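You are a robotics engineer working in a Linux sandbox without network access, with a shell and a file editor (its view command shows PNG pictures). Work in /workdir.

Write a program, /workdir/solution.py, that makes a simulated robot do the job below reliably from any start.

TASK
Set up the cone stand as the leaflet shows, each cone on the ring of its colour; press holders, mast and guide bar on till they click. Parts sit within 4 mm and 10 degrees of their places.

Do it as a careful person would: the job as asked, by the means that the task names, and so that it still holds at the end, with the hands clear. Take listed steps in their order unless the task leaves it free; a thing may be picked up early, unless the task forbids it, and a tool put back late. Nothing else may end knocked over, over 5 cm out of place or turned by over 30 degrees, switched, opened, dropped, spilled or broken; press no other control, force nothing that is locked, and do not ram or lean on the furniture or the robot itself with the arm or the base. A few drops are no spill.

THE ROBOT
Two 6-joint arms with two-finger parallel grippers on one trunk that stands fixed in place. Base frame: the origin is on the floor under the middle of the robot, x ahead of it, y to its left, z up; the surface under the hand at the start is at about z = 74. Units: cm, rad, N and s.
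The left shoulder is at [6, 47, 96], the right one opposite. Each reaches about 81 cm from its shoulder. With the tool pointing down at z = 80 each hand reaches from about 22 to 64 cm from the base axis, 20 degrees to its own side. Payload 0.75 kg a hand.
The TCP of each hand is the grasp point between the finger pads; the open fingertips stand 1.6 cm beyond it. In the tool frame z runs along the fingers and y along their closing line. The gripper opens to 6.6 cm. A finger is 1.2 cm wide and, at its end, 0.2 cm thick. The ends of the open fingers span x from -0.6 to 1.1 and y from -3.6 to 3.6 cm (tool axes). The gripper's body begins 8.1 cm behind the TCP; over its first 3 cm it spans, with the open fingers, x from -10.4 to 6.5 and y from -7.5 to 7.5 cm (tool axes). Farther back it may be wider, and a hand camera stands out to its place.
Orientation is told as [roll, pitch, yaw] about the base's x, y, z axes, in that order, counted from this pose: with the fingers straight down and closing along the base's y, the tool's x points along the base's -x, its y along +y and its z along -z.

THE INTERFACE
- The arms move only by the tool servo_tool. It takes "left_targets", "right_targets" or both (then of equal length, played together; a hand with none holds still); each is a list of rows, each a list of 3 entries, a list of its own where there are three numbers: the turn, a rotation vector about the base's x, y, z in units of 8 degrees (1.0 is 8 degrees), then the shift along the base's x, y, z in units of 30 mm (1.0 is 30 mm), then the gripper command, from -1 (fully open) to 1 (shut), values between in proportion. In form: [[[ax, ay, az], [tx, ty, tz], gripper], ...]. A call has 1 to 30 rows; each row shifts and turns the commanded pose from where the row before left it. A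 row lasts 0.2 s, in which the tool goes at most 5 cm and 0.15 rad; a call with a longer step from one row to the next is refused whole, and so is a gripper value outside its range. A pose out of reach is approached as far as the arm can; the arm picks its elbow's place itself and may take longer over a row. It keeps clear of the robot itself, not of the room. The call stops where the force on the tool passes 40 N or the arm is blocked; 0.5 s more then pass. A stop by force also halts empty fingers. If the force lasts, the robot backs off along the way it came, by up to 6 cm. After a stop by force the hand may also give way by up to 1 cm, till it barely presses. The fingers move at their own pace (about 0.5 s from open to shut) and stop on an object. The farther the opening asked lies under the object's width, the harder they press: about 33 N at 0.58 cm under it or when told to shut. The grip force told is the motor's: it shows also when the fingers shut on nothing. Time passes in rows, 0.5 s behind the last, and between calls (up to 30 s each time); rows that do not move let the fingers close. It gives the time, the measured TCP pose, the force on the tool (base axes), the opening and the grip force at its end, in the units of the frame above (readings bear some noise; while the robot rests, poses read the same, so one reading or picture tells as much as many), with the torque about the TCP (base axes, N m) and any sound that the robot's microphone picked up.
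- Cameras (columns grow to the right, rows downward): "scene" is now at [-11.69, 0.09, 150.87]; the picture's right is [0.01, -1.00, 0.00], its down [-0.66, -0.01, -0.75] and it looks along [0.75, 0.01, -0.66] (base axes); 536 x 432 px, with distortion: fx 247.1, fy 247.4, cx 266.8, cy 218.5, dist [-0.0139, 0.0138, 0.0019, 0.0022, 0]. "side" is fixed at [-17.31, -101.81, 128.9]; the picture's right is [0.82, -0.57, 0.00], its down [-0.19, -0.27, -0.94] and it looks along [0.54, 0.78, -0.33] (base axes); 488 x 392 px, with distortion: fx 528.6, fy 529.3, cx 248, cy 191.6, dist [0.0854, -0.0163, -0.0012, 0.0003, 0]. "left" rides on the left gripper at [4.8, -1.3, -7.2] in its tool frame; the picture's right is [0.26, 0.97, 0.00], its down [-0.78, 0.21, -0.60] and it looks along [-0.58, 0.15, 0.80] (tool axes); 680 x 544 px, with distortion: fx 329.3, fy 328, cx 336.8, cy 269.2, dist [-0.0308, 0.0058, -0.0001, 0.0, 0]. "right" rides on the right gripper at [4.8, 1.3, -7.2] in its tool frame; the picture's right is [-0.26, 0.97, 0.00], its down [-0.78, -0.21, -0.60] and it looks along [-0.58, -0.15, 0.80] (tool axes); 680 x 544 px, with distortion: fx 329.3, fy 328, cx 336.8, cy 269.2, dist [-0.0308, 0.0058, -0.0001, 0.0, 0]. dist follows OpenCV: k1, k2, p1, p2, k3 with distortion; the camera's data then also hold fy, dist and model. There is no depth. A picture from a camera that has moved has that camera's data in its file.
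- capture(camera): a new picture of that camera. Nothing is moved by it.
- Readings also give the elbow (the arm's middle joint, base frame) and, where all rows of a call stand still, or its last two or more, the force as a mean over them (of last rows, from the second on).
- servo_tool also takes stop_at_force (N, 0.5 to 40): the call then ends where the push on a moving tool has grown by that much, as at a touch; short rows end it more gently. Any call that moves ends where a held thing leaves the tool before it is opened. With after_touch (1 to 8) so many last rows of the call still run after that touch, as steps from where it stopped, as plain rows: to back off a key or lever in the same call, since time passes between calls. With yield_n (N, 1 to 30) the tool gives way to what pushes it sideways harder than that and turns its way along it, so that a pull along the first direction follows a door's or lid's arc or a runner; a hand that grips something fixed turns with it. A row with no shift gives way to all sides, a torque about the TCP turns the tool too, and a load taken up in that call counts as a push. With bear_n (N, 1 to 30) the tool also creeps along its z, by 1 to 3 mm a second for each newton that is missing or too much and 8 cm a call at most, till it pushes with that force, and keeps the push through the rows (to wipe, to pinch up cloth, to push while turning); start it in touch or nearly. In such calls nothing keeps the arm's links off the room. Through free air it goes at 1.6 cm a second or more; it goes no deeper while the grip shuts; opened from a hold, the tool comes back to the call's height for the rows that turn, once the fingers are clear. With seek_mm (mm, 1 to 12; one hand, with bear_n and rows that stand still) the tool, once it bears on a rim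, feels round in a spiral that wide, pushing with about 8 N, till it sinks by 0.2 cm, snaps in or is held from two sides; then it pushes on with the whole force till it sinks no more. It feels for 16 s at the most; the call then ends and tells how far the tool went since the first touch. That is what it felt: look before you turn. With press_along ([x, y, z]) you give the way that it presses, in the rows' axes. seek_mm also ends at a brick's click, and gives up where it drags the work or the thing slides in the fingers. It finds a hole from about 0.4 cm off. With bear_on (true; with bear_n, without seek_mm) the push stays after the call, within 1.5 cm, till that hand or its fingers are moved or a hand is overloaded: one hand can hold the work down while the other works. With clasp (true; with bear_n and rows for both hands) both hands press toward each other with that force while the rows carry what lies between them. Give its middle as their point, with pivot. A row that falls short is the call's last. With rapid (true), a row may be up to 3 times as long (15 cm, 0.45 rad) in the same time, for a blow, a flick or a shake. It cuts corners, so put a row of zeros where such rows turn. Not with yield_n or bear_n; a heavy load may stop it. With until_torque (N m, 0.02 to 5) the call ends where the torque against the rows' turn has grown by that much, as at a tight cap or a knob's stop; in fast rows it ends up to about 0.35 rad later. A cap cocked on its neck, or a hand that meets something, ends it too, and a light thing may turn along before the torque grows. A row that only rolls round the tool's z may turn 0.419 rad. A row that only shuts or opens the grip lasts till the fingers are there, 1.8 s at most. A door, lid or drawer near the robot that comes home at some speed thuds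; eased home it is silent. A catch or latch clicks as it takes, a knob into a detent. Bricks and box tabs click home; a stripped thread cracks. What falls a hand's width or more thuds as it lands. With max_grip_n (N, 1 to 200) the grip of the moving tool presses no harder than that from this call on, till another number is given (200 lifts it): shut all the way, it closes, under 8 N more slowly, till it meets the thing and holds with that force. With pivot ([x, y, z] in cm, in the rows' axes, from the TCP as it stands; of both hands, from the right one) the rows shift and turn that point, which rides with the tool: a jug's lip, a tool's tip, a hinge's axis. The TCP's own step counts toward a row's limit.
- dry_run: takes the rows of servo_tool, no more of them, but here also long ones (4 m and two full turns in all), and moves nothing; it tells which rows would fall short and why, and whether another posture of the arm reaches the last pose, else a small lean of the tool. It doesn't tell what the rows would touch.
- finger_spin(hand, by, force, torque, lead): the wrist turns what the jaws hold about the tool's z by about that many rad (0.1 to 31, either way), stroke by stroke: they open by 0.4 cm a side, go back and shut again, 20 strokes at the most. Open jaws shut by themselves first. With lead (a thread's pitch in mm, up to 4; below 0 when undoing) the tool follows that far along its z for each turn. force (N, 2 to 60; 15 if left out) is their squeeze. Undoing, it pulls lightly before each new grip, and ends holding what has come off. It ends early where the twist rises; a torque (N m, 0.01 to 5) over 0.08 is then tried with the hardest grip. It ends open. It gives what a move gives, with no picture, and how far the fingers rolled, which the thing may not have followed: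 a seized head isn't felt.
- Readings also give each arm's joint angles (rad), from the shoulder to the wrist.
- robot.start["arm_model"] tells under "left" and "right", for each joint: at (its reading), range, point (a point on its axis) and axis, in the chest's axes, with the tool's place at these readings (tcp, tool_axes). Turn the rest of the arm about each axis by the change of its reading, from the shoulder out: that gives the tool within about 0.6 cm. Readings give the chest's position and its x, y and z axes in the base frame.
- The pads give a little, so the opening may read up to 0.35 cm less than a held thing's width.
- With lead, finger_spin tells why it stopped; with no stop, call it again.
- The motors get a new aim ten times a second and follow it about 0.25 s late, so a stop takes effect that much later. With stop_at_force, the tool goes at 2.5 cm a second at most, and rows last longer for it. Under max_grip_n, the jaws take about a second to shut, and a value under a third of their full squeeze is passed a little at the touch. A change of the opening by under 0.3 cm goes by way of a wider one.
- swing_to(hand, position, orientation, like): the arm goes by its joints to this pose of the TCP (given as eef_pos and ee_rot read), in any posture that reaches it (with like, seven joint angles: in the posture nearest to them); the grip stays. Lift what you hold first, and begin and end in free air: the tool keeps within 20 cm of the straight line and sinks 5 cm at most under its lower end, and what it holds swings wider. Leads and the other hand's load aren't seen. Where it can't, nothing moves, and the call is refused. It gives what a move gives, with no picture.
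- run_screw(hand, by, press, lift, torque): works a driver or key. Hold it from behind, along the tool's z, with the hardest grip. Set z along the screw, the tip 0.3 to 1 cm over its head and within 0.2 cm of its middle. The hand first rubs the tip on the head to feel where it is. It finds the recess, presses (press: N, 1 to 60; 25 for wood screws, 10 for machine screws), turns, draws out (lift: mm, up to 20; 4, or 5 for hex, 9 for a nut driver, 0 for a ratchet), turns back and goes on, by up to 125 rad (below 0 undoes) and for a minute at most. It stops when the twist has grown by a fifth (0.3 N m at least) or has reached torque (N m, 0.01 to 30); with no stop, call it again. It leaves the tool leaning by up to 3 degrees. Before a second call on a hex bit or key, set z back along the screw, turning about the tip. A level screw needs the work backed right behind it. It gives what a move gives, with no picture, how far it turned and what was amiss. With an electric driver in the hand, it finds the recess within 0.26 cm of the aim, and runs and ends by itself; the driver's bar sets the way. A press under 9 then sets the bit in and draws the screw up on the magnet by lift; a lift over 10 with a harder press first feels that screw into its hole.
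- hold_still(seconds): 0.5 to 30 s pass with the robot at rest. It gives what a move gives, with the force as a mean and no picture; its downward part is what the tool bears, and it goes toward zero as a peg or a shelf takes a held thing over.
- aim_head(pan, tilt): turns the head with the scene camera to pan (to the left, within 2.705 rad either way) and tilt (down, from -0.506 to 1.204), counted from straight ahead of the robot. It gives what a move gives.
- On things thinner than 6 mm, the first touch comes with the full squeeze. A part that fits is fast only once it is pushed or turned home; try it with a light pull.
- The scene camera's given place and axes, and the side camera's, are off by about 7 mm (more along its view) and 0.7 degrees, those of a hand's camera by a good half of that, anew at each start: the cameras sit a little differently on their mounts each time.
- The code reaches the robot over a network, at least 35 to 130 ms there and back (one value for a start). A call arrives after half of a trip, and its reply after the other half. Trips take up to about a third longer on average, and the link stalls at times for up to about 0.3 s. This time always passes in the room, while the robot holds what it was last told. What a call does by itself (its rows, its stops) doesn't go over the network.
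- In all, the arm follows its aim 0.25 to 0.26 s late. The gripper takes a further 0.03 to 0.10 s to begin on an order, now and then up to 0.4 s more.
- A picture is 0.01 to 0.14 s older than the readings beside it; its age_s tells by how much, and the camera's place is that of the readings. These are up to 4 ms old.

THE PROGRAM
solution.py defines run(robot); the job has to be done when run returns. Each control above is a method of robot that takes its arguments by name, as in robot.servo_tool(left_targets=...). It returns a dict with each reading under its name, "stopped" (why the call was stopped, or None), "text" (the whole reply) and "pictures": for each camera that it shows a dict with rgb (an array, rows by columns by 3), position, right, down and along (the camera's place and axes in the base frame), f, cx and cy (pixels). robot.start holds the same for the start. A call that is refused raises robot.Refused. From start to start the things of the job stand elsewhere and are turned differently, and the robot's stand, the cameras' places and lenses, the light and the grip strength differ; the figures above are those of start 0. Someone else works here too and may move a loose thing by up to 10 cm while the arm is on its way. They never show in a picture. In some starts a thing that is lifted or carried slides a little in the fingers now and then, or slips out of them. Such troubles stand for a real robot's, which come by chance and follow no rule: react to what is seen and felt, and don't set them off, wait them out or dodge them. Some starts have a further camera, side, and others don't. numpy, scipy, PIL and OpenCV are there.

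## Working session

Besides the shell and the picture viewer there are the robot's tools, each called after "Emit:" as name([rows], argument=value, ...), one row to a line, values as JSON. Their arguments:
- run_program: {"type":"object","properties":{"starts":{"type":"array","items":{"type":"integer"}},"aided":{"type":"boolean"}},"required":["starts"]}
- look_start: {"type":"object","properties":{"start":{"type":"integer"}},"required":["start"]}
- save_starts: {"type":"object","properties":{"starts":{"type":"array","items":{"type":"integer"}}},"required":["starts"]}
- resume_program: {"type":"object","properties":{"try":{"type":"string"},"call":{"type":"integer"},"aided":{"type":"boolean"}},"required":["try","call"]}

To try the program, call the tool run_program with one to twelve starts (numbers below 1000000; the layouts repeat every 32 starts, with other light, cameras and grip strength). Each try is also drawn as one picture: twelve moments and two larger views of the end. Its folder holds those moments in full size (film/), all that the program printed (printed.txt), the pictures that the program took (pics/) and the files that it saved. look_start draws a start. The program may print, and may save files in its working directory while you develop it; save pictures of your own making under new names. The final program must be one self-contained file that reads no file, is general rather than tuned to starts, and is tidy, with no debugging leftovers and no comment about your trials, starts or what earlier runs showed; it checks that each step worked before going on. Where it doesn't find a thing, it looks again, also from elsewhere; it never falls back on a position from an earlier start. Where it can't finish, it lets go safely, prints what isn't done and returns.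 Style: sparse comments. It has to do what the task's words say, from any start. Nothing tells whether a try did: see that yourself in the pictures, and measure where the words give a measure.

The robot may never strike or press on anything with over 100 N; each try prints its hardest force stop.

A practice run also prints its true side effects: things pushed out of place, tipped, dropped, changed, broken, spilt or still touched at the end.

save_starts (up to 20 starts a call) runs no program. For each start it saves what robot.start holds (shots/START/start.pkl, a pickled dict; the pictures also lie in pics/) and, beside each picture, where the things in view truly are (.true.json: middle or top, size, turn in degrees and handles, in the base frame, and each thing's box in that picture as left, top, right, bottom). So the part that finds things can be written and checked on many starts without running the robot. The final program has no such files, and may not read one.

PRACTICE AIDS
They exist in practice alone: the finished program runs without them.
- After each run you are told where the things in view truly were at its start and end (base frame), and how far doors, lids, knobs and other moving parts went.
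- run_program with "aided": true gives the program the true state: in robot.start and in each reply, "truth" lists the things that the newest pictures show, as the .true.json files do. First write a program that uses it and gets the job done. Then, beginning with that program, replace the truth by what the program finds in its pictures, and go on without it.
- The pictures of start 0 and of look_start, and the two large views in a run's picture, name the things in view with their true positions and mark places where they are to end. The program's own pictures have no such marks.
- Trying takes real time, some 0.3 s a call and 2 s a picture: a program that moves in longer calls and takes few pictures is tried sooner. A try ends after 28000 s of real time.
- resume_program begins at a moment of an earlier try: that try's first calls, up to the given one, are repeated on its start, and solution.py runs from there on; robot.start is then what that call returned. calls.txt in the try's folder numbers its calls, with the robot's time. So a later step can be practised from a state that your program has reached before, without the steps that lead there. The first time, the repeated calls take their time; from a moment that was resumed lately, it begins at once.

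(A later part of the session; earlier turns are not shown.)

```bash
cd /workdir && cat src/c_models.py src/c_parts.py src/g_find.py
```

```text
# ---------------------------------------------------------------- shapes

def ring(radius, z=0.0, y=0.0, n=36):
    a = np.arange(n) * 2 * np.pi / n
    return np.c_[radius * np.cos(a), y + radius * np.sin(a), np.full(n, z)]


def lathe(*profile, y=0.0, n=36):
    return np.concatenate([ring(r, z, y, n) for r, z in profile])


def block(xs, ys, zs):
    return np.array([[x, y, z] for x in xs for y in ys for z in zs], float)


def both(a):
    return -a, a


class Solid:
    """A box, or with a taper a frustum round z, that the arms keep clear of."""

    def __init__(self, xs, ys, zs, taper=None):
        low, high = np.array([xs, ys, zs], float).T
        self.middle, self.half, self.taper = (low + high) / 2, np.abs(high - low) / 2, taper

    def distance(self, P):
        P = P - self.middle
        d = np.abs(P) - self.half
        if self.taper is not None:
            d = np.stack([np.hypot(P[..., 0], P[..., 1]) - self.half[0] - self.taper * P[..., 2], d[..., 2]], -1)
        return np.sqrt((np.maximum(d, 0) ** 2).sum(-1)) + np.minimum(d.max(-1), 0)


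def frustum(r0, r1, z0, z1, y=0.0, x=0.0):
    r = (r0 + r1) / 2
    return Solid((x - r, x + r), (y - r, y + r), (z0, z1), (r1 - r0) / (z1 - z0))


def balls(points, radius):
    return np.c_[points, np.full(len(points), radius)]


def rounded(x, y, r, zs):
    corners = block(both(x - r), both(y - r), zs)
    return (corners[:, None] + ring(r, n=12)).reshape(-1, 3)


PIN_Y = dict(zip(COLOURS, (12.0, 4.8, -4.8, -12.0)))
TABLE_Z, BOARD_Z, BASE_Z = 74.0, 75.3, 77.5
PIN_HEIGHT, SOCKET_HEIGHT = 3.8, 2.3
MAST_LENGTH, FOOT_LENGTH, TIP_LENGTH = 25.2, 2.2, 1.0

# The base's frame lies on its top face, with y along the row and the colour tabs toward -x.
BASE = [Piece(block(both(1.0), both(1.2), (0, SOCKET_HEIGHT)), "any", edges=False),
        Piece(block(both(0.425), both(0.625), [SOCKET_HEIGHT]), "darker", facing=EZ)]
BASE_BODY = [Piece(block(both(4.5), both(15.3), (BOARD_Z - BASE_Z, -0.3)), "any")]
BASE_SOLIDS = [Solid(both(4.6), both(15.5), (BOARD_Z - BASE_Z, 0)), Solid(both(1.0), both(1.2), (0, SOCKET_HEIGHT))]
for colour, y in PIN_Y.items():
    BASE += [Piece(ring(3.386, 0, y, 64), colour, "white", EZ),
             Piece(ring(2.092, 0, y, 48), "white", colour, EZ),
             Piece(block([-4.6], (y - 1.6, y + 1.6), (-0.63, -1.42)), "darker", facing=-EX, weight=0.5),
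             Piece(lathe((0.3, 0), (0.3, PIN_HEIGHT), y=y, n=8), "any", edges=False)]
    BASE_SOLIDS.append(frustum(0.3, 0.3, 0, PIN_HEIGHT, y))

# The board with the rests of the mast and the bar; its frame lies in the middle of its top face.
BOARD = [Piece(block(both(15), both(31), (TABLE_Z - BOARD_Z, 0)), "darker")]
BOARD_SOLID = Solid(both(15), both(31), (TABLE_Z - BOARD_Z, 0))
RESTS = [Solid((x - 1.15, x + 1.15), (y - 0.5, y + 0.5), (0, 1.4)) for x, y in ((-5, 6.3), (-5, -8), (-10.8, 8.6), (-10.8, -8.6))]

PLATFORM = [Piece(block((8, 19.5), (y - 8, y + 8), (80, 83.5)), "any") for y in range(-64, 65, 16)]

# The leaflet's frame lies in the middle of its lower edge, with z up its face.
LEAFLET = [Piece(block([0], both(21), (0, 29.7)), "white", facing=-EX)]
LEAFLET_SOLIDS = [Solid((-1, 1.5), both(21.7), (-0.5, 30.2)), Solid((0, 17), both(21.7), (0, 10)), Solid((0, 10), both(21.7), (0, 20))]
LEAFLET_LEAN = 0.48

HOLDER = [Piece(lathe((2.4, 0), (2.4, 0.28), n=48), "dark"),
          Piece(lathe((1.925, 0.28), (1.465, 4.05), (0.7, 4.2)), "dark", weight=0.4),
          Piece(ring(0.316, 4.2), "darker", facing=EZ)]

# Long parts come in lengths, so that those before the camera count while the rest lies behind it.
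# The steel mast looks grey where it lies; upright, it mirrors the table.
MAST, UPRIGHT_MAST = (
    [Piece(block(both(0.4), both(0.6), (0, FOOT_LENGTH)), "dark"),
     Piece(lathe((0.8, FOOT_LENGTH), (0.8, 3.45), (0.6, 3.7)), "dark"),
     Piece(block(both(0.25), both(0.375), (MAST_LENGTH - TIP_LENGTH, MAST_LENGTH)), look, weight=0.5)]
    + [Piece(lathe((0.5, z), (0.5, z + 4.1), n=24), look, weight=0.5) for z in 3.7 + 4.1 * np.arange(5)]
    for look in ("steel", "mirror"))

# The bar's frame lies at the mouth of its socket, with y along it.
BAR = [Piece(rounded(0.79, 1.5, 0.3, (0, 1.65)), "dark"),
       Piece(block(both(0.3), both(0.42), [0]), "darker", facing=-EZ, weight=0.3)]
BAR += [Piece(rounded(0.65, 3.3, 0.4, (0.885, 1.55)) + y * EY, "dark") for y in (-9.7, -3.9, 3.9, 9.7)]
BAR += [Piece(ring(0.48, z, y, 24), "lighter", "dark", facing)
        for y in PIN_Y.values() for z, facing in ((1.62, EZ), (0.85, -EZ))]
UPSIDE_DOWN = pose([0, 0, 2.44], about(1, np.pi))


def cone_model(colour):
    return [Piece(lathe((2.63, 0.81), (2.79, 1.1), (1.94, 9.6), (1.68, 9.9), n=48), colour),
            Piece(lathe((2.345, 0), (2.255, 0.81)), "grey", weight=0.7),
            Piece(lathe((1.14, 9.9), (1.05, 10.6)), "grey", weight=0.7),
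            Piece(ring(0.83, 10.6), "darker", facing=EZ),
            Piece(ring(2.045), "darker", facing=-EZ, weight=0.5)]


def finger_model(gap):
    """The pieces that the hand camera is aligned by, and those that hide things from it."""
    tip = block((-0.198, 0.782), (0, 0.204), [1.59])
    root = np.array([[-2.58, 0.653, -5], [1.606, 1.972, -2.5], [1.606, 0.41, -2.5]])
    seam = (0.96 * root + 0.04 * root.mean(0))[:, None] + 0.1 * np.r_[np.eye(3), -np.eye(3)]
    whole = np.r_[tip, block((-3.0, 2.3), (0.75, 3.0), [-6]), block((-1.7, 1.606), [1.972], [-2.5])]
    heel = np.r_[block((-3.0, 3.1), (0.65, 2.8), (-5.1, -7.5)), block([2.0], (0.5, 2.65), [-3.9])]
    edges, cover = [], []
    for side in (1, -1):
        place = lambda X: (X.reshape(-1, 3) + [0, gap / 2, 0]) * [1, side, 1]
        edges += [Piece(place(np.r_[tip, root]), "black"), Piece(place(seam), "black", edges=False)]
        cover += [Piece(place(whole), "any"), Piece(place(heel), "any")]
    return edges, cover


def find_mount(view, tool, gap):
    """The hand camera's true pose in the tool frame, from the outline of the fingers."""
    view.T = inv(tool) @ view.read
    edges, _ = finger_model(gap)
    prior = spread((0.25, 0.25, 0.6), 0.3, view.T[:3, :3])
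    best = Fit(np.eye(4), prior)
    for along in (0, -0.6, 0.6, -1.2, 1.2, -1.8, 1.8):
        T = best_shift(view, edges, pose(along * view.T[:3, 2]), (), 36)
        fit = fit_model(view, edges, T, prior, reaches=(16, 10, 6, 3, 2, 2), centre=np.eye(4))
        best = max(best, fit, key=lambda f: f.support)
        if best.support > 0.9:
            break
    return inv(best.T) @ view.T, best.support


# ---------------------------------------------------------------- parts and the ways to grip them

PINCH = np.array([0.29, 0, 0.7])


class Kind:
    """A kind of part. Grips are tool poses in the part's frame, turns its symmetries, rests the ways it may lie."""

    def __init__(self, solids, shell, middle, width, length, turns, entry, openings, rests, pinches, clicks=True, leeway=0.25):
        self.solids, self.shell, self.middle = solids, shell, np.array(middle, float)
        self.width, self.length, self.entry, self.clicks, self.leeway = width, length, entry, clicks, leeway
        self.turns, self.round = pose(R=about(2, np.arange(turns) * 2 * np.pi / turns)), turns > 2
        self.wide, self.narrow = openings
        self.rests = [(about(2, heading * DEG) @ about(1, tilt * DEG) @ about(2, roll * DEG), liking)
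                      for headings, tilt, roll, liking in rests for heading in headings]
        points, ways, closings, likings = (np.array(a * 2, float) for a in map(list, zip(*pinches)))
        closings[len(pinches):] *= -1
        likings[len(pinches):] -= 0.5 * self.round
        R = np.stack([np.cross(closings, ways), closings, ways], -1)
        self.grips, self.likings = pose(points - R @ PINCH, R), likings
        self.firm, self.steady = self.is_firm(self.grips), self.is_steady(self.grips)

    def is_firm(self, grip):
        """Whether the pads, and not just the tips, are on the part."""
        return np.min([s.distance(grip[..., :3, 3] + grip[..., :3, :3] @ PINCH) for s in self.solids], 0) < self.leeway

    def is_steady(self, grip):
        """Whether a firm grip is also so near the axis that the part won't swing when it is pressed on."""
        return self.is_firm(grip) & (np.linalg.norm(grip[..., :2, 3] + grip[..., :2, :3] @ PINCH, axis=-1) < 4.3)

    def differ(self, A, B):
        """The angle between two turns of the part, its symmetries aside."""
        if self.round:
            return angle(A[:, 2], B[:, 2])
        return min(np.linalg.norm(turn_of(A @ T[:3, :3] @ B.T)) for T in self.turns)


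def round_pinch(height, slant, liking, heading=0, short=0.0):
    """A pinch on the axis, or so far short of it; slant (degrees) is the fingers' angle from straight down it."""
    R = about(2, heading * DEG)
    return height * EZ - short * R @ EX, R @ about(1, -slant * DEG) @ -EZ, R @ EY, liking


def mast_pinches():
    return [round_pinch(z, slant, -((z - 11) / 8) ** 2 - ((slant - 65) / 60) ** 2 - 3 * short, heading, short)
            for z in (9, 11.5, 14, 16.5, 19) for heading in range(0, 180, 15)
            for slants, short in (((35, 45, 55, 65, 75, 90, 110), 0), ((55, 70, 90), 0.5)) for slant in slants]


def bar_pinches():
    pinches = [([0, 0, 2.1], -EZ, EX, -3)]
    for y in (0, 2.6, -2.6, 3.4, -3.4, 6.4, -6.4, 10.2, -10.2):
        for slant in range(-70, 71, 10):
            way, liking = about(0, slant * DEG) @ -EZ, -0.3 * abs(y) - abs(slant) / 200
            pinches += [([0, y, 1.25 if y else 1.1], way, EX, liking), ([0, y, 1.25 if y else 0.45], -way, EX, liking - 1)]
            if slant % 20 == 0:
                across = about(2, slant * DEG) @ EX
                pinches.append(([0, y, 1.25], across, EZ, liking - 2) if y else ([-0.3, 0, 0.85], across, EZ, liking - 1.5))
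    return pinches


HOLDER_KIND = Kind(
    solids=[frustum(2.4, 2.4, 0, 0.28), frustum(1.93, 1.45, 0.28, 4.2)],
    shell=balls(np.r_[ring(2, 0.3, n=10), ring(1.3, 2.2, n=6), ring(1.1, 3.8, n=6)], 0.45),
    middle=[0, 0, 1.9], width=3.6, length=5.5, turns=24, entry=PIN_HEIGHT, openings=(5.8, 5.0),
    rests=[([0], 0, 0, 1), (range(0, 360, 45), 15, 0, 0.96), (range(0, 360, 30), 29, 0, 0.96),
           (range(0, 360, 20), 103.5, 0, 0.88), ([0], 180, 0, 0.85)],
    pinches=[round_pinch(2.2, slant, -((slant - 33) / 35) ** 2)
             for slant in (0, 15, 25, 35, 42, 49, 56, 65, 90, 115, 140, 170)])

CONE_KIND = Kind(
    solids=[frustum(2.35, 2.35, 0, 0.8), frustum(2.82, 1.92, 0.8, 9.9), frustum(1.15, 1.05, 9.9, 10.6)],
    shell=balls(np.concatenate([ring(2.2 - 0.1 * z, z, n=9) for z in (0.6, 3, 5.5, 8, 10)]), 0.65),
    middle=[0, 0, 4.9], width=4.8, length=11, turns=24, entry=3.9, openings=(6.6, 6.2), clicks=False,
    rests=[([0], 0, 0, 1), (range(0, 360, 45), 16, 0, 0.92), (range(0, 360, 10), 95.7, 0, 0.98)],
    pinches=[round_pinch(z, slant, -((z - 6.3) / 3.5) ** 2 - ((slant - 50) / 70) ** 2)
             for z in (3.5, 5, 6.5, 8.3) for slant in (0, 20, 35, 45, 55, 65, 75, 85, 100, 112, 122, 131, 140)])

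MAST_KIND = Kind(
    solids=[frustum(0.8, 0.8, 0, 3.7), frustum(0.5, 0.5, 3.7, MAST_LENGTH)],
    shell=balls(np.linspace(0.5, MAST_LENGTH - 0.5, 20)[:, None] * EZ, 0.7),
    middle=[0, 0, MAST_LENGTH / 2], width=1.2, length=MAST_LENGTH, turns=2, entry=FOOT_LENGTH, openings=(3.4, 3.0),
    rests=[(range(0, 360, 4), 90, 90, 1)], pinches=mast_pinches(), leeway=0.6)

BAR_KIND = Kind(
    solids=[Solid(both(0.8), both(1.5), (0, 1.65)), Solid(both(0.65), both(13), (0.85, 1.65))],
    shell=np.r_[balls(np.linspace(-12.5, 12.5, 20)[:, None] * EY + 1.2 * EZ, 0.6), balls(block([0], both(0.8), [0.6]), 0.8)],
    middle=[0, 0, 1.2], width=1.4, length=26, turns=2, entry=TIP_LENGTH, openings=(3.6, 3.4),
    rests=[(range(0, 180, 5), 0, 0, 1), (range(0, 180, 5), 180, 0, 0.97), (range(0, 360, 5), 90, 0, 0.9)],
    pinches=bar_pinches())


class Part:
    """A thing to be fitted. Its pose is kept in the frame of what bears it: a hand, the base or the room."""

    def __init__(self, name, kind, pieces, look):
        self.name, self.kind, self.pieces, self.look = name, kind, pieces, look
        self.bearer = self.local = self.cov = self.seat = self.viewer = None
        self.fitted, self.mishaps = False, 0

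    @property
    def known(self):
        return self.local is not None

    @property
    def T(self):
        return self.local if self.bearer is None else self.bearer.frame() @ self.local

    @property
    def middle(self):
        return apply(self.T, self.kind.middle)

    @property
    def loose(self):
        return self.known and self.bearer is None

    def put(self, T, bearer=None):
        self.bearer, self.local = bearer, T if bearer is None else inv(bearer.frame()) @ T

    def blur(self, shift, twist):
        """Adds doubt (cm, degrees) about the middle; cov is that of the origin, in the part's own axes."""
        more = moved_cov(np.linalg.inv(spread(shift, twist)), -self.kind.middle)
        self.cov = more if self.cov is None else self.cov + more

    def forget(self):
        self.bearer = self.local = self.cov = None
        self.fitted = False


# ---------------------------------------------------------------- finding things anywhere in a picture

BOARD_COLOUR = np.array([175, 140, 106])
LACKS = {"yellow": (-0.15, -0.05, 1), "green": (1, 0.5, 0.92), "red": (0.15, 0.93, 1), "blue": (1, 0.58, 0.08)}


def grown(mask, pixels):
    return cv2.dilate(mask, cv2.getStructuringElement(cv2.MORPH_ELLIPSE, (2 * int(pixels) + 1,) * 2))


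def likeness_at(view, look, X):
    uv = view.project(X)
    return sample(view.likeness(look), uv) * view.open_at(uv)


def guess_base(view):
    """The pose in which the base's four colour rings, each with white round it, best match the picture."""
    step = 0.4
    xs, ys = np.arange(24, 82, step), np.arange(-45, 45, step)
    grid = np.stack([*np.meshgrid(xs, ys, indexing="ij"), np.full((len(xs), len(ys)), BASE_Z)], -1)
    plan, radius = np.log(sample(view.rgb, view.project(grid)) + 6), np.hypot(*np.mgrid[-11:12, -11:12]) * step

    def mean(image, inner, outer):
        band = ((radius > inner) & (radius < outer)).astype(np.float32)
        return cv2.filter2D(image, -1, band / band.sum())

    lack = mean(plan, 3.7, 4.4) - mean(plan, 2.4, 3.1)
    white = mean(likeness_at(view, "white", grid), 3.7, 4.4) * soft(np.linalg.norm(lack, axis=-1), 0.02, 0.15)
    rings = {colour: white * soft(unit(lack) @ unit(np.array(LACKS[colour])), 0.85, 0.97) for colour in COLOURS}
    best = 1.1, None
    for yaw in np.arange(-180, 180, 2) * DEG:
        total = sum(np.roll(rings[colour], np.round([y * np.sin(yaw) / step, -y * np.cos(yaw) / step]).astype(int), (0, 1))
                    for colour, y in PIN_Y.items())
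        total = cv2.GaussianBlur(total, (0, 0), 1.5)
        if total.max() > best[0]:
            best = total.max(), pose(grid.reshape(-1, 3)[total.argmax()], about(2, yaw))
    return best[1]


def colour_gain(view, board):
    """Gains that give the bare board its usual colour in this camera."""
    uv = view.project(apply(board, block(np.arange(-13, 14.0), np.r_[-29:-16, 17:30], [0])))
    uv = uv[view.open_at(uv)]
    if len(uv) < 100:
        return view.gain
    colours = sample(view.rgb, uv[None])[0]
    colours = colours[np.abs(np.log(colours + 6) - np.median(np.log(colours + 6), 0)).max(1) < 0.2]
    return view.gain * BOARD_COLOUR / np.median(colours, 0) if len(colours) > 60 else view.gain


def find_board(view, base):
    """The board that the base stands on."""
    T = base @ pose([-5.5, 0, BOARD_Z - BASE_Z])
    fit = fit_model(view, BOARD, T, spread((2, 2, 0.05), (0.1, 0.1, 3)), [(BASE_BODY, base)], (12, 8, 5, 3, 2))
    return fit.T if fit.support > 0.6 and np.linalg.norm(between(T, fit.T)[:3]) > 2 else T


def find_leaflet(view, board):
    """The leaflet's pose, by its white face against the table."""
    x, y, yaw = (a.ravel() for a in np.meshgrid(np.arange(12, 45, 1.5), np.arange(-30, 31, 1.5), np.arange(-40, 41, 5) * DEG))
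    T = board @ pose(np.c_[x, y, np.full(len(x), TABLE_Z - BOARD_Z)], about(2, yaw) @ about(1, LEAFLET_LEAN))
    rim = lambda d: np.r_[block([0], np.linspace(-18, 18, 7), (d, 29.7 - d)), block([0], both(21 - d), (4, 11, 18, 25))]
    inside, outside = (likeness_at(view, "white", apply(T, rim(d))).mean(1) for d in (1, -2))
    best = np.argmax(inside - outside)
    if inside[best] - outside[best] < 0.2:
        raise Trouble("the leaflet wasn't found")
    return fit_model(view, LEAFLET, T[best], spread((2, 2, 0.1), (0.3, 1, 5)), (), (6, 4, 2)).T


def filled(view, pieces, T, others):
    """How much of a model's visible face has its look."""
    X, _, K = outline(view, pieces, T, others)
    shares = []
    for k in np.unique(K):
        look = pieces[k].look
        if look in COLOURS + ("dark",):
            inner = apply(T, 0.6 * X[K == k] + 0.4 * pieces[k].points.mean(0))
            inner = inner[in_sight(view, inner, [([p for p in pieces if p.look != look], T), *others])]
            shares += list(sample(view.likeness(look), view.project(inner)[None])[0]) if len(inner) else []
    return np.mean(shares) if len(shares) > 8 else 0.5


def hub_shown(view, T, others):
    """How much of the outline of the bar's hub meets an edge; it tells which side is up."""
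    X, N, K = outline(view, BAR, T, others)
    if np.sum(K == 0) < 25:
        return np.nan
    offset, quality = find_edges(view, BAR, K, view.project(apply(T, X)), N, 2)
    return np.mean(((quality > 0.15) & (np.abs(offset) < 1.2))[K == 0])


def lengthwise(view, pieces, T, others, axis, within=1.5):
    """How well a slender part's outline meets the edges, and the share of its ends and marks that do."""
    X, N, K = outline(view, pieces, T, others)
    if len(X) < 10:
        return 0, np.nan
    uv = view.project(apply(T, X))
    offset, quality = find_edges(view, pieces, K, uv, N, int(within) + 1)
    met = (quality > 0.15) & (np.abs(offset) < within + np.array([p.shiny for p in pieces])[K])
    across = np.abs((unit(view.project(apply(T, X + axis)) - uv) * N).sum(1)) > 0.6
    marks = across | np.array([np.ptp(p.points @ axis) < 3.5 for p in pieces])[K]
    return (met - 0.5) @ (1 + 2 * marks), met[marks].mean() if marks.sum() >= 12 else np.nan


def likely_slides(view, pieces, T, others, axis):
    """The few places along its own length at which a slender part is most likely to be."""
    slides = np.arange(-8, 8.1, 0.25)
    worth, chosen = np.array([lengthwise(view, pieces, T @ pose(d * axis), others, axis, 4)[0] for d in slides]), []
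    for d in slides[np.argsort(-worth)]:
        if len(chosen) < 3 and all(abs(d - other) > 1.1 for other in chosen):
            chosen.append(d)
    return [T @ pose(d * axis) for d in chosen]


def foot_turn(view, T, others):
    """How far the mast is turned about its own axis from T. Its oblong foot shows that only aslant from the collar."""
    if not 0.45 < unit(apply(inv(T), view.eye))[2] < 0.9:
        return 0
    foot, turns, scores = MAST[:2], np.arange(0, 180, 6) * DEG, []
    for S in T @ pose(R=about(2, turns)):
        cov = moved_cov(np.linalg.inv(spread(0.25, (1, 1, 2), S[:3, :3])), -FOOT_LENGTH * S[:3, 2])
        S = fit_model(view, foot, S, np.linalg.inv(cov), others, (7, 4, 2)).T
        X, N, K = outline(view, foot, S, others, 2.0)
        if np.sum(K == 0) < 24 or np.sum(K == 1) < 10:
            return 0
        offset, quality = find_edges(view, foot, K, view.project(apply(S, X)), N, 3)
        scores.append(np.mean(((quality > 0.15) * np.exp(-(offset - np.median(offset[K == 1])) ** 2 / 1.3))[K == 0]))
    scores = np.array(scores) - 0.08 * (np.abs(np.sin(turns)) > 0.4)
    return np.angle(np.exp((scores - scores.max()) / 0.025 + 2j * turns).sum()) / 2 if scores.max() > 0.68 else 0


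def marked(view, pieces, T):
    """From -1 to 1: whether the holes that face the camera show."""
    shown = []
    for piece in pieces:
        if piece.look == "darker":
            middle = piece.points.mean(0)
            inner, outer = (view.project(apply(T, middle + k * (piece.points - middle))) for k in (0.5, 1.25 + 0.3 / np.ptp(piece.points[:, 0])))
            if unit(view.eye - apply(T, middle)) @ T[:3, :3] @ piece.facing > 0.3 and view.open_at(outer).all():
                inner, outer = (sample(view.likeness("level"), uv[None]).mean() for uv in (inner, outer))
                shown.append(2 * soft(outer - inner, 0.05, 0.3) - 1)
    return np.mean(shown) if shown else 0.0


def resting(room, part, R, eye, sight):
    """The pose with this turn in which the part has its middle on a line of sight and lies on the ground."""
    P, height = (np.concatenate([p.points for p in part.pieces]) - part.kind.middle) @ R.T, BOARD_Z + 2
    for _ in range(3):
        middle = eye + sight * (height - eye[2]) / min(sight[2], -1e-3)
        height = (room.ground(middle + P) - P[:, 2]).max()
    middle = eye + sight * (height - eye[2]) / min(sight[2], -1e-3)
    return pose(middle - R @ part.kind.middle, R)


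def match_shape(view, room, part, evidence, spot):
    """The poses, with their likings, in which a part that rests near a spot best covers the evidence."""
    kind = part.kind
    body = [p for p in part.pieces if p.facing is None and p.look != "grey"]
    small, cut = view.patch(spot, 1.05 * kind.length + 1, min(45 / kind.length + 1.5, 7))
    evidence = cut(evidence)
    placed = lambda R, pixel: resting(room, part, R, view.eye, small.rays(pixel)[0])

    def match(R, liking, pixel):
        shape = cv2.erode(small.paint(small.blank(), body, placed(R, pixel)), np.ones((2, 2)))
        u, v, w, h = cv2.boundingRect(shape)
        if not w:
            return -np.inf, 0, R, liking, pixel
        sums = cv2.matchTemplate(evidence, shape[v:v + h, u:u + w].astype(np.float32), cv2.TM_CCORR)
        _, most, _, at = cv2.minMaxLoc(sums)
        return most * liking, most / shape.sum(), R, liking, pixel + np.array(at) - [u, v]

    score, chosen = lambda trial: trial[0], []
    for trial in sorted((match(R, liking, small.project(spot)) for R, liking in kind.rests), key=score, reverse=True):
        if len(chosen) < 5 and all(kind.differ(trial[2], other[2]) > 0.24 for other in chosen):
            chosen.append(trial)
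    if not kind.round:
        places = lambda R, pixel: small.project(apply(placed(R, pixel), kind.shell[3:17:2, :3]))
        chosen = [max((match(R, liking, place) for place in places(R, pixel)), key=score) for _, _, R, liking, pixel in chosen]
    chosen = [max((match(about(2, a * DEG) @ R, liking, pixel) for a in (-3.5, -1.7, 0, 1.7, 3.5)), key=score)
              for _, _, R, liking, pixel in chosen]
    most = max(map(score, chosen))
    return [(placed(R, pixel), liking) for covered, share, R, liking, pixel in chosen if covered > 0.7 * most and share > 0.25]


def find_part(view, room, part, others, unseen, count=1):
    """Fits of a part wherever it lies in the picture, best first. unseen masks what tells nothing."""
    kind, found = part.kind, []
    evidence = (view.likeness(part.look) * 1.7 - 0.7) * (unseen == 0)
    scale = view.K[0, 0] / (view.eye[2] - BOARD_Z)
    peaks = cv2.GaussianBlur(evidence, (0, 0), kind.width * scale / 4)
    for _ in range(count + 3):
        _, most, _, at = cv2.minMaxLoc(peaks)
        if most < 0.25 or sum(fit.support > 0.65 for fit in found) >= count:
            break
        fits = []
        for T, liking in match_shape(view, room, part, evidence, view.at_height(at, BOARD_Z + kind.width / 2)[0]):
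            cov = moved_cov(np.linalg.inv(spread((1, 1, 0.4 if kind.round else 1), 7)), -T[:3, :3] @ kind.middle)
            fit = fit_model(view, part.pieces, T, np.linalg.inv(cov), others, (np.clip(scale, 4, 14), 5, 3, 2, 2))
            if fit.count > 12 and fit.support > 0.45 and filled(view, part.pieces, fit.T, others) > 0.45:
                fits.append(((fit.support + 0.1 * marked(view, part.pieces, fit.T)) * liking * fit.count ** 0.3, fit))
        cv2.circle(peaks, at, int(max(kind.width, 5) * scale * 0.6), 0, -1)
        if fits:
            found.append(max(fits, key=lambda pair: pair[0])[1])
            taken = grown(view.paint(view.blank(), part.pieces, found[-1].T), 0.5 * scale + 1) > 0
            peaks[taken], evidence[taken] = 0, np.minimum(evidence[taken], 0)
    return sorted(found, key=lambda fit: -fit.support * fit.count ** 0.3)


def find_clues(view, unseen):
    """Points on the table round each patch that is unlike wood, the largest patch first."""
    odd = cv2.morphologyEx(((view.likeness("odd") > 0.5) & (unseen == 0)).astype(np.uint8), cv2.MORPH_CLOSE, np.ones((3, 3)))
    _, labels, stats, _ = cv2.connectedComponentsWithStats(odd)
    clues = []
    for k in 1 + np.argsort(-stats[1:, cv2.CC_STAT_AREA]):
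        pixels = np.argwhere(labels == k)[:, ::-1]
        if len(pixels) >= 14:
            clues.append(view.at_height(pixels[np.random.default_rng(0).permutation(len(pixels))[:24]], BOARD_Z + 2))
    return clues
```

```bash
cd /workdir && cat src/d_arm.py src/a_math.py; cat xlib.py skip.py
```

```text
# ---------------------------------------------------------------- arms

UPPER, BEND, FORE, HAND = 30.585, 0.19596, 30.0, 19.97
LOWEST = np.array([-2.9, -1.7, 0.45, -2.97, 0.17, -2.97])
HIGHEST = np.array([2.9, 1.17, 2.95, 2.97, 2.1, 2.97])
STIFFNESS = np.array([70, 250, 290, 40, 110, 20.0])
PLAY = np.array([0.14, 0.85, 0.41, 0.18, 0.12, 0.12]) * DEG
SAG = np.array([0, -0.69, 0.45, 0, 0, 0]) * DEG
SAG_BY_LEVER = np.array([0, 0.034, 0, 0.055, 0.032, 0]) * DEG
JITTER = np.array([0.1, 0.16, 0.2, 0.25, 0.2, 0.25]) * DEG
UNSURE_COMMAND = np.r_[[0.5] * 3, [0.7 * DEG] * 3]
OPEN = 6.6
HAND_BODY = [Piece(block(*box), "any") for box in (
    (both(2.2), both(7.5), (-7.3, -10.2)), ((-10.4, 6.5), both(2.4), (-7.5, -13)), (both(3), both(3), (-10, -23)))]


class Trouble(Exception):
    pass


def forward(side, q):
    """Tool poses and elbows, seen from the shoulder, for joint angles q (..., 6)."""
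    waist = about(2, side * q[..., 0])
    fore = waist @ about(1, q[..., 1] + q[..., 2])
    elbow = UPPER * (waist @ about(1, q[..., 1] + BEND))[..., 2]
    R = fore @ about(2, side * q[..., 3]) @ about(1, q[..., 4]) @ about(2, side * q[..., 5])
    return pose(elbow + FORE * fore[..., 2] + HAND * R[..., 2], R), elbow


def inverse(side, T):
    """Joint angles with the wrist bent forward; beyond reach the elbow comes out straight."""
    wrist = T[..., :3, 3] - HAND * T[..., :3, 2]
    heading, span = np.arctan2(wrist[..., 1], wrist[..., 0]), np.linalg.norm(wrist, axis=-1)
    bend = np.arccos(np.clip((span ** 2 - UPPER ** 2 - FORE ** 2) / (2 * UPPER * FORE), -1, 1))
    lean = np.arccos(wrist[..., 2] / span) - np.arctan2(FORE * np.sin(bend), UPPER + FORE * np.cos(bend))
    W = np.swapaxes(about(2, heading) @ about(1, lean + bend), -1, -2) @ T[..., :3, :3]
    return np.stack([side * heading, lean - BEND, bend + BEND, side * np.arctan2(W[..., 1, 2], W[..., 0, 2]),
                     np.arccos(np.clip(W[..., 2, 2], -1, 1)), side * np.arctan2(W[..., 2, 1], -W[..., 2, 0])], -1)


class Errors:
    """One Kalman filter for where the base stands and for what each arm's readings get wrong."""

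    # Per arm: joint offsets, the shoulder's shift and lean, the tool's shift, and a rest that holds only nearby.
    ARM = np.r_[np.array([1, 1.5, 1.5, 2, 2.5, 3]) * DEG, 1.3, 1.3, 0.7, [0.15 * DEG] * 2, [0.06] * 3,
                [0.07] * 3, [0.15 * DEG] * 3]
    DRIFT = np.r_[[0.03 * DEG] * 6, [0.02] * 3, [0] * 11]

    def __init__(self):
        self.x = np.zeros(43)
        self.cov = np.diag(np.r_[0, 0, 0, self.ARM, self.ARM] ** 2)

    def frame(self):
        return pose([self.x[0], self.x[1], BASE_Z], about(2, self.x[2]))

    def place_base(self, T, shift, twist):
        self.x[:3] = T[0, 3], T[1, 3], np.arctan2(T[1, 0], T[0, 0])
        self.doubt_base(shift, twist)

    def doubt_base(self, shift, twist):
        self.cov[:3, :3] += np.diag([shift, shift, twist * DEG]) ** 2

    def moved_far(self, arm):
        rest = arm.slots[14:]
        self.x[rest], self.cov[rest], self.cov[:, rest] = 0, 0, 0
        self.cov[rest, rest] = self.ARM[14:] ** 2
        self.cov[arm.slots, arm.slots] += self.DRIFT ** 2

    def slopes(self, arm, seen):
        """How far the base, at that pose in the tool frame, is from its place, and how that depends on the state."""
        miss, H = between(self.frame(), arm.tool() @ seen), np.zeros((6, len(self.x)))
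        for i in np.r_[:3, arm.slots]:
            self.x[i] += 1e-4
            H[:, i] = (between(self.frame(), arm.tool() @ seen) - miss) * 1e4
            self.x[i] -= 1e-4
        return miss, H

    def base_cov(self, arm):
        _, H = self.slopes(arm, inv(arm.tool()) @ self.frame())
        return H @ self.cov @ H.T

    def learn(self, arm, base, doubt):
        seen, before = inv(arm.tool()) @ base, self.x.copy()
        for _ in range(3):
            miss, H = self.slopes(arm, seen)
            miss = miss + H @ (before - self.x)
            weight = np.linalg.inv(H @ self.cov @ H.T + doubt)
            gain = self.cov @ H.T @ weight
            self.x = before - gain @ miss
        if miss @ weight @ miss > 50:
            self.x = before
            return False
        self.cov = self.cov - gain @ H @ self.cov
        return True


def hand_balls(side, gap):
    """Balls that fill the hand; the last column is the room that each wants beyond its radius."""
    finger = np.array([[x, y + gap / 2, z, r, room] for z, xs, y, r, room in (
        (1.35, (0.05, 0.55), 0.13, 0.27, 0), (0.7, (-0.15, 0.6), 0.33, 0.38, 0), (-0.1, (-0.35, 0.65), 0.55, 0.5, 0.05),
        (-1.2, (-0.6, 0.7), 0.85, 0.65, 0.1), (-2.5, (-0.9, 0.8), 1.2, 0.85, 0.2), (-4, (-1.3, 1.1), 1.55, 1.05, 0.3),
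        (-6, (-1.8, 0, 1.9), 1.75, 1.3, 0.4)) for x in xs])
    body = [[x, y, -8.9, 1.8, 0.8] for x in both(1.4) for y in (-6.2, -3.2, 3.2, 6.2)] + [[0, 0, z, 3.4, 0.9] for z in (-10, -13, -17, -21)]
    cameras = [[5.4, 1.3 * side, -8.1, 1.7, 0.6], [3.3, 0, -9.5, 1.7, 0.6], [-8.2, 0, -11.2, 3, 0.6], [-5, 0, -11, 3.3, 0.8]]
    return np.r_[finger, finger * [1, -1, 1, 1, 1], cameras, body]


class Arm:
    """One arm. Joint angles are as read; poses are true ones, by errors learnt from views of the base."""

    def __init__(self, robot, name, errors):
        self.robot, self.name, self.side = robot, name, 1 if name == "right" else -1
        self.shoulder = np.array(robot.start["chest position"], float) + [5.99, -47.0 * self.side, 0]
        self.errors, self.slots = errors, np.arange(20) + (23 if self.side > 0 else 3)
        self.sag, self.play = SAG, PLAY
        self.drive_cov = np.diag(np.r_[UNSURE_COMMAND, JITTER, 0.25 * PLAY]) ** 2
        self.opening = OPEN
        self.heard = []
        self.read(robot.start)
        self.aim = self.q.copy()
        self.gain = 1.0
        self.mount = self.other = self.load = self.stopped = None

    def read(self, reply):
        R = Rotation.from_euler("xyz", reply[self.name + "_ee_rot"]).as_matrix() @ np.diag([-1.0, 1, -1])
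        self.told = pose(reply[self.name + "_eef_pos"], R)
        coarse = np.delete(reply[self.name + "_joint angles"], 2)
        fine = inverse(self.side, shifted(self.told, -self.shoulder))
        self.q = coarse + np.clip((fine - coarse) / 2, -0.06 * DEG, 0.06 * DEG)
        self.gap = reply[self.name + "_finger_gap"]

    @property
    def span(self):
        return max(self.gap, self.opening)

    def corrections(self):
        e = self.errors.x[self.slots]
        return e[:6], pose(self.shoulder + e[6:9], turn(np.r_[e[9:11], 0])), pose(e[11:14] + e[14:17], turn(e[17:]))

    def tool(self, q=None):
        offsets, foot, tip = self.corrections()
        return foot @ forward(self.side, (self.q if q is None else q) + offsets)[0] @ tip

    frame = tool

    def solve(self, T):
        offsets, foot, tip = self.corrections()
        return inverse(self.side, inv(foot) @ T @ inv(tip)) - offsets

    def ease(self, q):
        """How far (1 at most) joint angles are from a limit, a straight elbow and a straight wrist."""
        true = q + self.corrections()[0]
        room = np.minimum(np.minimum(q, true) - LOWEST, HIGHEST - q)
        return np.minimum(room.min(-1) / 0.35, 1)

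    def balls(self, q, gap, grip=None, shell=None):
        """Centres (poses, balls, 3) and radii of the balls that fill the arm and what it carries."""
        offsets, foot, _ = self.corrections()
        T, hand = self.tool(q), hand_balls(self.side, gap)
        points, radii = hand[:, :3], hand[:, 3] + hand[:, 4]
        if shell is not None:
            points, radii = np.r_[points, apply(inv(grip), shell[:, :3])], np.r_[radii, shell[:, 3]]
        elbow = apply(foot, forward(self.side, q + offsets)[1])
        wrist = T[:, :3, 3] - HAND * T[:, :3, 2]
        links = [elbow + k * (wrist - elbow) for k in np.linspace(0, 0.85, 6)] + [(elbow + foot[:3, 3]) / 2]
        return np.concatenate([apply(T, points), np.stack(links, 1)], 1), np.r_[radii, 6.5, 6.5, 5, 4.5, 4.5, 4.5, 5]

    def cover(self):
        """Pieces, in the tool frame, that may hide things from the other hand's camera."""
        return finger_model(self.gap)[1] + HAND_BODY

    def commanded(self, q):
        """The poses to command so that the joints, sagging under the hand's weight, come to rest at q."""
        height = lambda q: forward(self.side, q)[0][..., 2, :] @ [0, 0, -10, 1]
        levers = (height(q)[:, None] - height(q[:, None] + 1e-4 * np.eye(6))) * 1e4
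        return forward(self.side, q - self.sag - SAG_BY_LEVER * levers)[0]

    def rows_for(self, aims, opening):
        rows, last = [], self.aim
        for aim in aims:
            for parts in range(1, 40):
                T = self.commanded(np.linspace(last, aim, parts + 1))
                steps = np.array([between(a, b) for a, b in zip(T, T[1:])])
                if (np.linalg.norm(steps.reshape(-1, 2, 3), axis=2) < [4.6, 0.14]).all():
                    break
            for step, q in zip(steps, np.linspace(last, aim, parts + 1)[1:]):
                rows.append(([list(step[3:] / (8 * DEG)), list(step[:3] / 3), 1 - opening / (OPEN / 2)], q))
            last = aim
        return rows

    def send(self, aims):
        """Plays joint aims. False if the arm was stopped or fell short."""
        rows = self.rows_for(aims, self.opening)
        for first in range(0, len(rows), 30):
            part = rows[first:first + 30]
            reply = self.robot.servo_tool(**{self.name + "_targets": [row for row, _ in part]})
            self.hear(reply)
            self.aim = part[-1][1]
            self.stopped = reply["stopped"]
            if self.stopped or any("out of reach" in key for key in reply):
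                self.hear(self.robot.hold_still(seconds=1.5))
                self.aim = self.q.copy()
                self.drive_cov[:6, :6] += np.diag(UNSURE_COMMAND) ** 2
                return False
        return True

    def hear(self, reply):
        self.read(reply)
        self.other.read(reply)
        self.heard += [str(reply["heard"])] if reply.get("heard") else []

    def follow(self, path, free=True):
        """Moves through joint waypoints, aiming past them by each joint's play, and eases off at the end."""
        aims, last, start, way = [], self.q, self.q, np.zeros(6)
        for q in path:
            way = np.where(np.abs(q - last) > JITTER / 3, np.sign(q - last), way)
            if not aims:
                aims.append(last + way * self.play)
            aims.append(q + way * self.play)
            last = q
        resting = (way == 0) * np.clip(self.aim - start, -2 * JITTER, 2 * JITTER)
        if not self.send(np.array(aims + [aims[-1], aims[-1], last]) + resting):
            return False
        travel = np.abs(self.q - start).max()
        self.drive_cov += np.diag(np.r_[np.zeros(6), JITTER * (0.1 + 0.4 * travel), PLAY * (0.01 + 0.05 * travel)]) ** 2
        if free and way.any():
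            self.learn_drive(self.q - last, way)
        return True

    def learn_drive(self, miss, way):
        """A Kalman step for where the commanded pose truly stands, and for each joint's sag and play."""
        command = np.linalg.solve(self.jacobian(self.tool()[:3, 3]), block_diag(np.eye(3), self.told[:3, :3]))
        H = np.c_[command, np.eye(6), -np.diag(way)][way != 0]
        miss, weight = miss[way != 0], np.linalg.inv(H @ self.drive_cov @ H.T + np.diag(JITTER[way != 0]) ** 2)
        if miss @ weight @ miss > 60:
            self.drive_cov[:6, :6] += np.diag(UNSURE_COMMAND) ** 2
            return
        gain = self.drive_cov @ H.T @ weight
        offset, sag, play = (gain @ miss).reshape(3, 6)
        self.aim, self.sag = self.aim + command @ offset + sag, self.sag + sag
        self.play = np.clip(self.play + play, 0, 2 * DEG)
        self.drive_cov = self.drive_cov - gain @ H @ self.drive_cov

    def jacobian(self, point):
        """How a point that rides with the hand shifts and turns with each joint."""
        T = pose(point)
        moved = self.tool(self.q + 1e-5 * np.eye(6)) @ inv(self.tool()) @ T
        return np.stack([between(T, M) for M in moved], 1) * 1e5

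    def push(self, q, force, point):
        """Aims so far past the joints q that the hand, if held up there, bears straight down on the point."""
        strain = self.jacobian(point)[2] * -force / 100 / STIFFNESS
        aim = q + strain + np.clip(2 * strain, -self.play, self.play)
        return self.send(list(np.linspace(self.aim, aim, 4)[1:]) + [aim] * 3)

    def line(self, goal, pace, start=None):
        """Joint waypoints along the straight way to a pose, pace cm apart."""
        start = self.tool() if start is None else start
        way = between(start, goal)
        count = int(max(np.linalg.norm(way[:3]) / pace, np.linalg.norm(way[3:]) / (0.04 * pace))) + 1
        return self.solve(np.array([nudge(start, way * k / count) for k in range(1, count + 1)]))

    def settle(self, goal, within, tries=3):
        """Corrects the hand's place till the readings show it there; gives what is left (cm)."""
        for left in range(tries, -1, -1):
            miss = between(self.tool(), goal)
            miss = np.linalg.norm(miss[:3]) + 6 * np.linalg.norm(miss[3:])
            if miss < within or not left or not self.follow([self.solve(goal)]):
                return miss

    def grip(self, opening):
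        self.opening = opening
        self.send([self.aim] * 3)

    def capture(self):
        view = View(self.robot.capture(camera=self.name)["pictures"][self.name], self.gain)
        view.T = self.mount
        view.paint(view.blocked, finger_model(self.gap)[1], np.eye(4))
        view.blocked = cv2.dilate(view.blocked, np.ones((7, 7), np.uint8))
        view.T = self.tool() @ self.mount
        return view
"""Sets up the overlock cone stand: holders, cones, mast, guide bar. Units: cm, rad, N."""
import copy
import re

import cv2
import numpy as np
from scipy.linalg import block_diag
from scipy.optimize import linear_sum_assignment
from scipy.sparse.csgraph import dijkstra
from scipy.spatial import ConvexHull
from scipy.spatial.transform import Rotation

EX, EY, EZ = np.eye(3)
DEG = np.pi / 180


# ---------------------------------------------------------------- poses

def unit(v):
    return v / np.maximum(np.linalg.norm(v, axis=-1, keepdims=True), 1e-9)


def turn(v):
    return cv2.Rodrigues(np.asarray(v, float))[0]


def turn_of(R):
    return Rotation.from_matrix(R).as_rotvec()


def about(axis, a):
    i, j = (axis + 1) % 3, (axis + 2) % 3
    R = np.zeros(np.shape(a) + (3, 3))
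    R[..., axis, axis] = 1
    R[..., i, i] = R[..., j, j] = np.cos(a)
    R[..., j, i], R[..., i, j] = np.sin(a), -np.sin(a)
    return R


def turn_onto(a, b):
    axis = np.cross(a, b)
    if np.linalg.norm(axis) < 1e-9:
        axis = np.cross(a, EX if abs(a[0]) < 0.9 else EY) * 1e-6
    return turn(unit(axis * 1e6) * angle(a, b))


def angle(a, b):
    return np.arccos(np.clip(unit(a) @ unit(b), -1, 1))


def pose(p=(0, 0, 0), R=np.eye(3)):
    T = np.zeros(np.broadcast_shapes(np.shape(p)[:-1], np.shape(R)[:-2]) + (4, 4))
    T[..., :3, :3], T[..., :3, 3], T[..., 3, 3] = R, p, 1
    return T


def inv(T):
    R = np.swapaxes(T[..., :3, :3], -1, -2)
    return pose(-(R @ T[..., :3, 3:])[..., 0], R)


def apply(T, X):
    if T.ndim > 2:
        return np.asarray(X) @ np.swapaxes(T[..., :3, :3], -1, -2) + T[..., None, :3, 3]
    return np.asarray(X) @ T[:3, :3].T + T[:3, 3]


def nudge(T, x):
    """T shifted by x[:3] and turned about its origin by x[3:], both in the outer axes."""
    return pose(T[:3, 3] + x[:3], turn(x[3:]) @ T[:3, :3])


def shifted(T, d):
    return pose(T[..., :3, 3] + d, T[..., :3, :3])


def between(A, B):
    return np.r_[B[:3, 3] - A[:3, 3], turn_of(B[:3, :3] @ A[:3, :3].T)]


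def moved_cov(cov, lever):
    G = np.eye(6)
    G[:3, 3:] = np.cross(np.eye(3), lever).T
    return G @ cov @ G.T


def soft(x, zero, one):
    return np.clip((x - zero) / (one - zero), 0, 1)


import pickle, time, traceback, builtins
np.set_printoptions(precision=2,suppress=True,linewidth=170)
LOG=[]; T0=time.time(); SPENT={}; TXT=[]
def say(*a): TXT.append(' '.join(map(str,a)))
def print(*a): say(*a); builtins.print(*a)
class Spy:
    def __init__(s,r): s._r=r; s.start=r.start; s.Refused=r.Refused; s.last=r.start.get('truth') or []; s.cap=None; s.n=0; s.clock=0; s.fmax=0; s.F={}; s.resets={'left':0,'right':0}; s.cmd={h:pose(r.start[h+'_eef_pos'],Rotation.from_euler('xyz',r.start[h+'_ee_rot']).as_matrix()@np.diag([-1.,1,-1])) for h in s.resets}
    def __getattr__(s,n):
        f=getattr(s._r,n)
        def g(**k):
            t=time.time(); rep=f(**k); s.last=rep.get('truth') or s.last; s.n+=1; SPENT[n]=SPENT.get(n,0)+time.time()-t; s.clock=rep.get('clock',s.clock)
            if n=='capture': s.cap=rep
            for h in s.cmd:
                for rv,tv,_ in k.get(h+'_targets',()): s.cmd[h]=nudge(s.cmd[h],np.r_[np.array(tv)*3,np.array(rv)*8*DEG])
                if h+'_targets' in k and (rep.get('stopped') or any('out of reach' in key for key in rep)): s.resets[h]+=1
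            for h in ('left','right'):
                if h+'_contact_force' in rep: s.F[h]=rep[h+'_contact_force']; s.fmax=max(s.fmax,np.linalg.norm(rep[h+'_contact_force']))
            if rep.get('heard') or rep.get('stopped'): say('    >> heard',rep.get('heard'),'stopped',rep.get('stopped'))
            if any('out of reach' in key for key in rep): say('    >> out of reach')
            return rep
        return g
def tr(rig,name,near=None):
    c=[t for t in rig.robot.last if name in t['name']]
    if not c: return None
    t=c[0] if near is None else min(c,key=lambda t:np.linalg.norm(np.array(t['centre'])-near))
    return t['centre'],t['tilt'],t['yaw']
def trp(rig,part):
    if not part.known: return 'unknown'
    n,m={HOLDER_KIND:('holder',2.1),CONE_KIND:('overlock',5.3),MAST_KIND:('mast',12.6),BAR_KIND:('bar',.85)}[part.kind]
    c=apply(part.T,[0,0,m]); t=tr(rig,n,c); b=tr(rig,'stand base'); tilt=round(np.degrees(angle(part.T[:3,2],EZ)))
    if not t: return f'est {c} tilt {tilt}'
    s=f'true {t[0]} tilt {t[1]}/{tilt} err {c-t[0]}'
    return s+(f' base {b[0][:2]} {b[2]} err {rig.errors.x[:2]-b[0][:2]}' if b else '')
def short(p): return p.name.split()[1][:3]
def snap(self,arm,v,cam):
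    LOG.append(dict(cam=cam,pic=dict(self.robot.cap['pictures'][cam]),T=v.T,gain=v.gain,tool=arm and arm.tool(),gap=arm and arm.gap,truth=self.robot.last,B=self.errors.frame(),
        parts=[p.T if p.known else None for p in self.parts],arms=[(a.q,a.gap,a.tool(),a.mount) for a in self.arms],x=self.errors.x.copy(),cov=self.errors.cov.copy(),board=self.room.board,leaflet=self.room.leaflet,call=self.robot.n))
_look=Rig.look; _measure=Rig.measure; _search_model=search_model; FITS=[]
def search_model(*a):
    f=_search_model(*a); FITS.append(f); return f
def measure(self,part,view,arm,*doubts):
    FITS.clear(); r=_measure(self,part,view,arm,*doubts)
    if part.fitted and FITS: say("        seated",short(part),r,[round(f.support,2) for f in FITS],trp(self,part))
    if r is not None:
        f=max(FITS,key=lambda f:f.support); self.told.append(f"{short(part)}{'+' if r else '-' if part.known else ' LOST'}{f.support:.2f}"[:-3].replace('0.','')+f'{f.support:.2f}'[1:])
    return r
def look(self,arm,*wanted):
    W=arm.tool(); t0=time.process_time(); self.told=[]; before=[(p.T if p.known else None,p.cov) for p in self.parts]; v=_look(self,arm,*wanted); m=between(W,arm.tool())
    say('  look',len(LOG),arm.name,'base',v.base,np.linalg.norm(m[:3]).round(2),np.degrees(np.linalg.norm(m[3:])).round(1),' '.join(self.told),f'{time.process_time()-t0:.1f}s')
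    for p in self.parts:
        if p in wanted or p.bearer in self.arms: say('       ',short(p),trp(self,p))
    snap(self,arm,v,arm.name); LOG[-1]['before']=before
    return v
Rig.look=look; Rig.measure=measure
_overview=Rig.overview
def overview(self,*a):
    v=_overview(self,*a); say('  look',len(LOG),'scene'); snap(self,None,v,'scene'); return v
Rig.overview=overview
_identify=Rig.identify
def identify(self,view,arm):
    old=[p for p in self.parts if p.known]; _identify(self,view,arm)
    for p in self.parts:
        if p.known and p not in old: say('      new',short(p),trp(self,p).split(' base')[0])
Rig.identify=identify
def trace(cls,name,after=None):
    f=getattr(cls,name)
    def g(self,*a,**k):
        d=' '.join(x.name for x in a if hasattr(x,'name'))
        if not after: say(f'[{self.robot.n} t{self.robot.clock:.0f} r{time.time()-T0:.0f}] {name} {d}')
        try: r=f(self,*a,**k)
        except Trouble: raise
        except Exception:
            if name=='step': say(traceback.format_exc(limit=-3))
            raise
        if after:
            s=after(self,r,*a)
            if s: say(f'    {name} {d}:',s)
        return r
    setattr(cls,name,g)
def held(s,r,arm,*a):
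    near=arm.load and arm.load.seat is not None and np.linalg.norm(s.offset(arm.load))<7
    return f"F {s.robot.F[arm.name]} gap {arm.gap}"+(f' off {s.offset(arm.load)} '+(trp(s,arm.load) if s.robot.last else '') if near else '')
for n in ('take','hand_over','insert','set_down','search','find_base','inspect','review','finish'): trace(Job,n)
for n in ('slide','lower','press'): trace(Job,n,held)
trace(Job,'step',lambda s,r:'')
trace(Job,'choose_grip',lambda s,r,p:r and f'{r[0]:.2f} {r[1].name} pinch {apply(r[2],PINCH)} z {r[2][:3,2]} toolz {(p.T@r[2])[:3,2]}')
STATES=[]; _step=Job.step; AK=('aim','play','sag','drive_cov','opening','gain','mount'); PK=('local','cov','seat','fitted','mishaps'); JK=('head_error','head_gain','base_touched','base_lost')
def step(j):
    ix=lambda p:None if p is None else j.parts.index(p); B=[None,j.left,j.right,j.errors]
    STATES.append(copy.deepcopy(dict(call=j.robot.n,x=j.errors.x,cov=j.errors.cov,arms=[({k:getattr(a,k) for k in AK},ix(a.load)) for a in j.arms],parts=[({k:getattr(p,k) for k in PK},B.index(p.bearer)) for p in j.parts],
        room=(j.room.board,j.room.leaflet,j.room.unsure),job={k:getattr(j,k) for k in JK},current=ix(j.current),offered=[ix(p) for p in j.offered])))
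    return _step(j)
Job.step=step
def restore(j,s):
    px=lambda i:None if i is None else j.parts[i]; B=[None,j.left,j.right,j.errors]
    j.errors.x,j.errors.cov=s['x'],s['cov']; j.room.board,j.room.leaflet,j.room.unsure=s['room']; vars(j).update(s['job']); j.current=px(s['current']); j.offered={px(i) for i in s['offered']}
    for a,(d,l) in zip(j.arms,s['arms']): vars(a).update(d); a.load=px(l)
    for p,(d,b) in zip(j.parts,s['parts']): vars(p).update(d); p.bearer=B[b]
RESUME=None; PATIENCE=5; MOVES=[]; _ld=Arm.learn_drive; _push=Arm.push
def learn_drive(a,miss,way):
    MOVES.append(dict(side=a.side,call=a.robot.n,q=a.q.copy(),miss=miss,way=way,sag=a.sag,play=a.play,aim=a.aim.copy(),load=a.load and a.load.name,cmd=a.robot.cmd[a.name].copy(),resets=a.robot.resets[a.name],J=a.jacobian(a.tool()[:3,3]))); _ld(a,miss,way)
def push(a,q,force,point):
    z=a.tool()[:3,3]; r=_push(a,q,force,point); say(f'    push {force}: F {a.robot.F[a.name]} moved {a.tool()[:3,3]-z}'); return r
Arm.learn_drive=learn_drive; Arm.push=push
_init=Job.__init__
def init(j,robot):
    _init(j,robot)
    if RESUME:
        restore(j,pickle.loads(RESUME)); j.calibrate=lambda arm:None; robot.n=pickle.loads(RESUME)['call']
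Job.__init__=init
_run=run
def run(robot):
    spy=Spy(robot)
    try: _run(spy)
    finally:
        for l in LOG: l['pic']['rgb']=cv2.imencode('.png',np.asarray(l['pic']['rgb']))[1]
        pickle.dump(LOG,open('log.pkl','wb')); pickle.dump(STATES,open('states.pkl','wb')); pickle.dump(MOVES,open('moves.pkl','wb')); print(f'sim {spy.clock:.0f} real {time.time()-T0:.0f} cpu {time.process_time():.0f} looks {len(LOG)} fmax {spy.fmax:.0f}'); open('trace.txt','w').write('\n'.join(TXT)+'\n')

# dev: mast and bar only, with phantom cones as obstacles
_i2=Job.__init__; _ob=Room.obstacles
def init2(j,robot): _i2(j,robot); j.stages=j.stages[2:]; j.review=lambda:True
def obstacles(s,without=()): return _ob(s,without)+([(CONE_KIND.solids,s.errors.frame()@pose([0,y,.28])) for y in PIN_Y.values()] if s.board is not None else [])
Job.__init__=init2; Room.obstacles=obstacles
```

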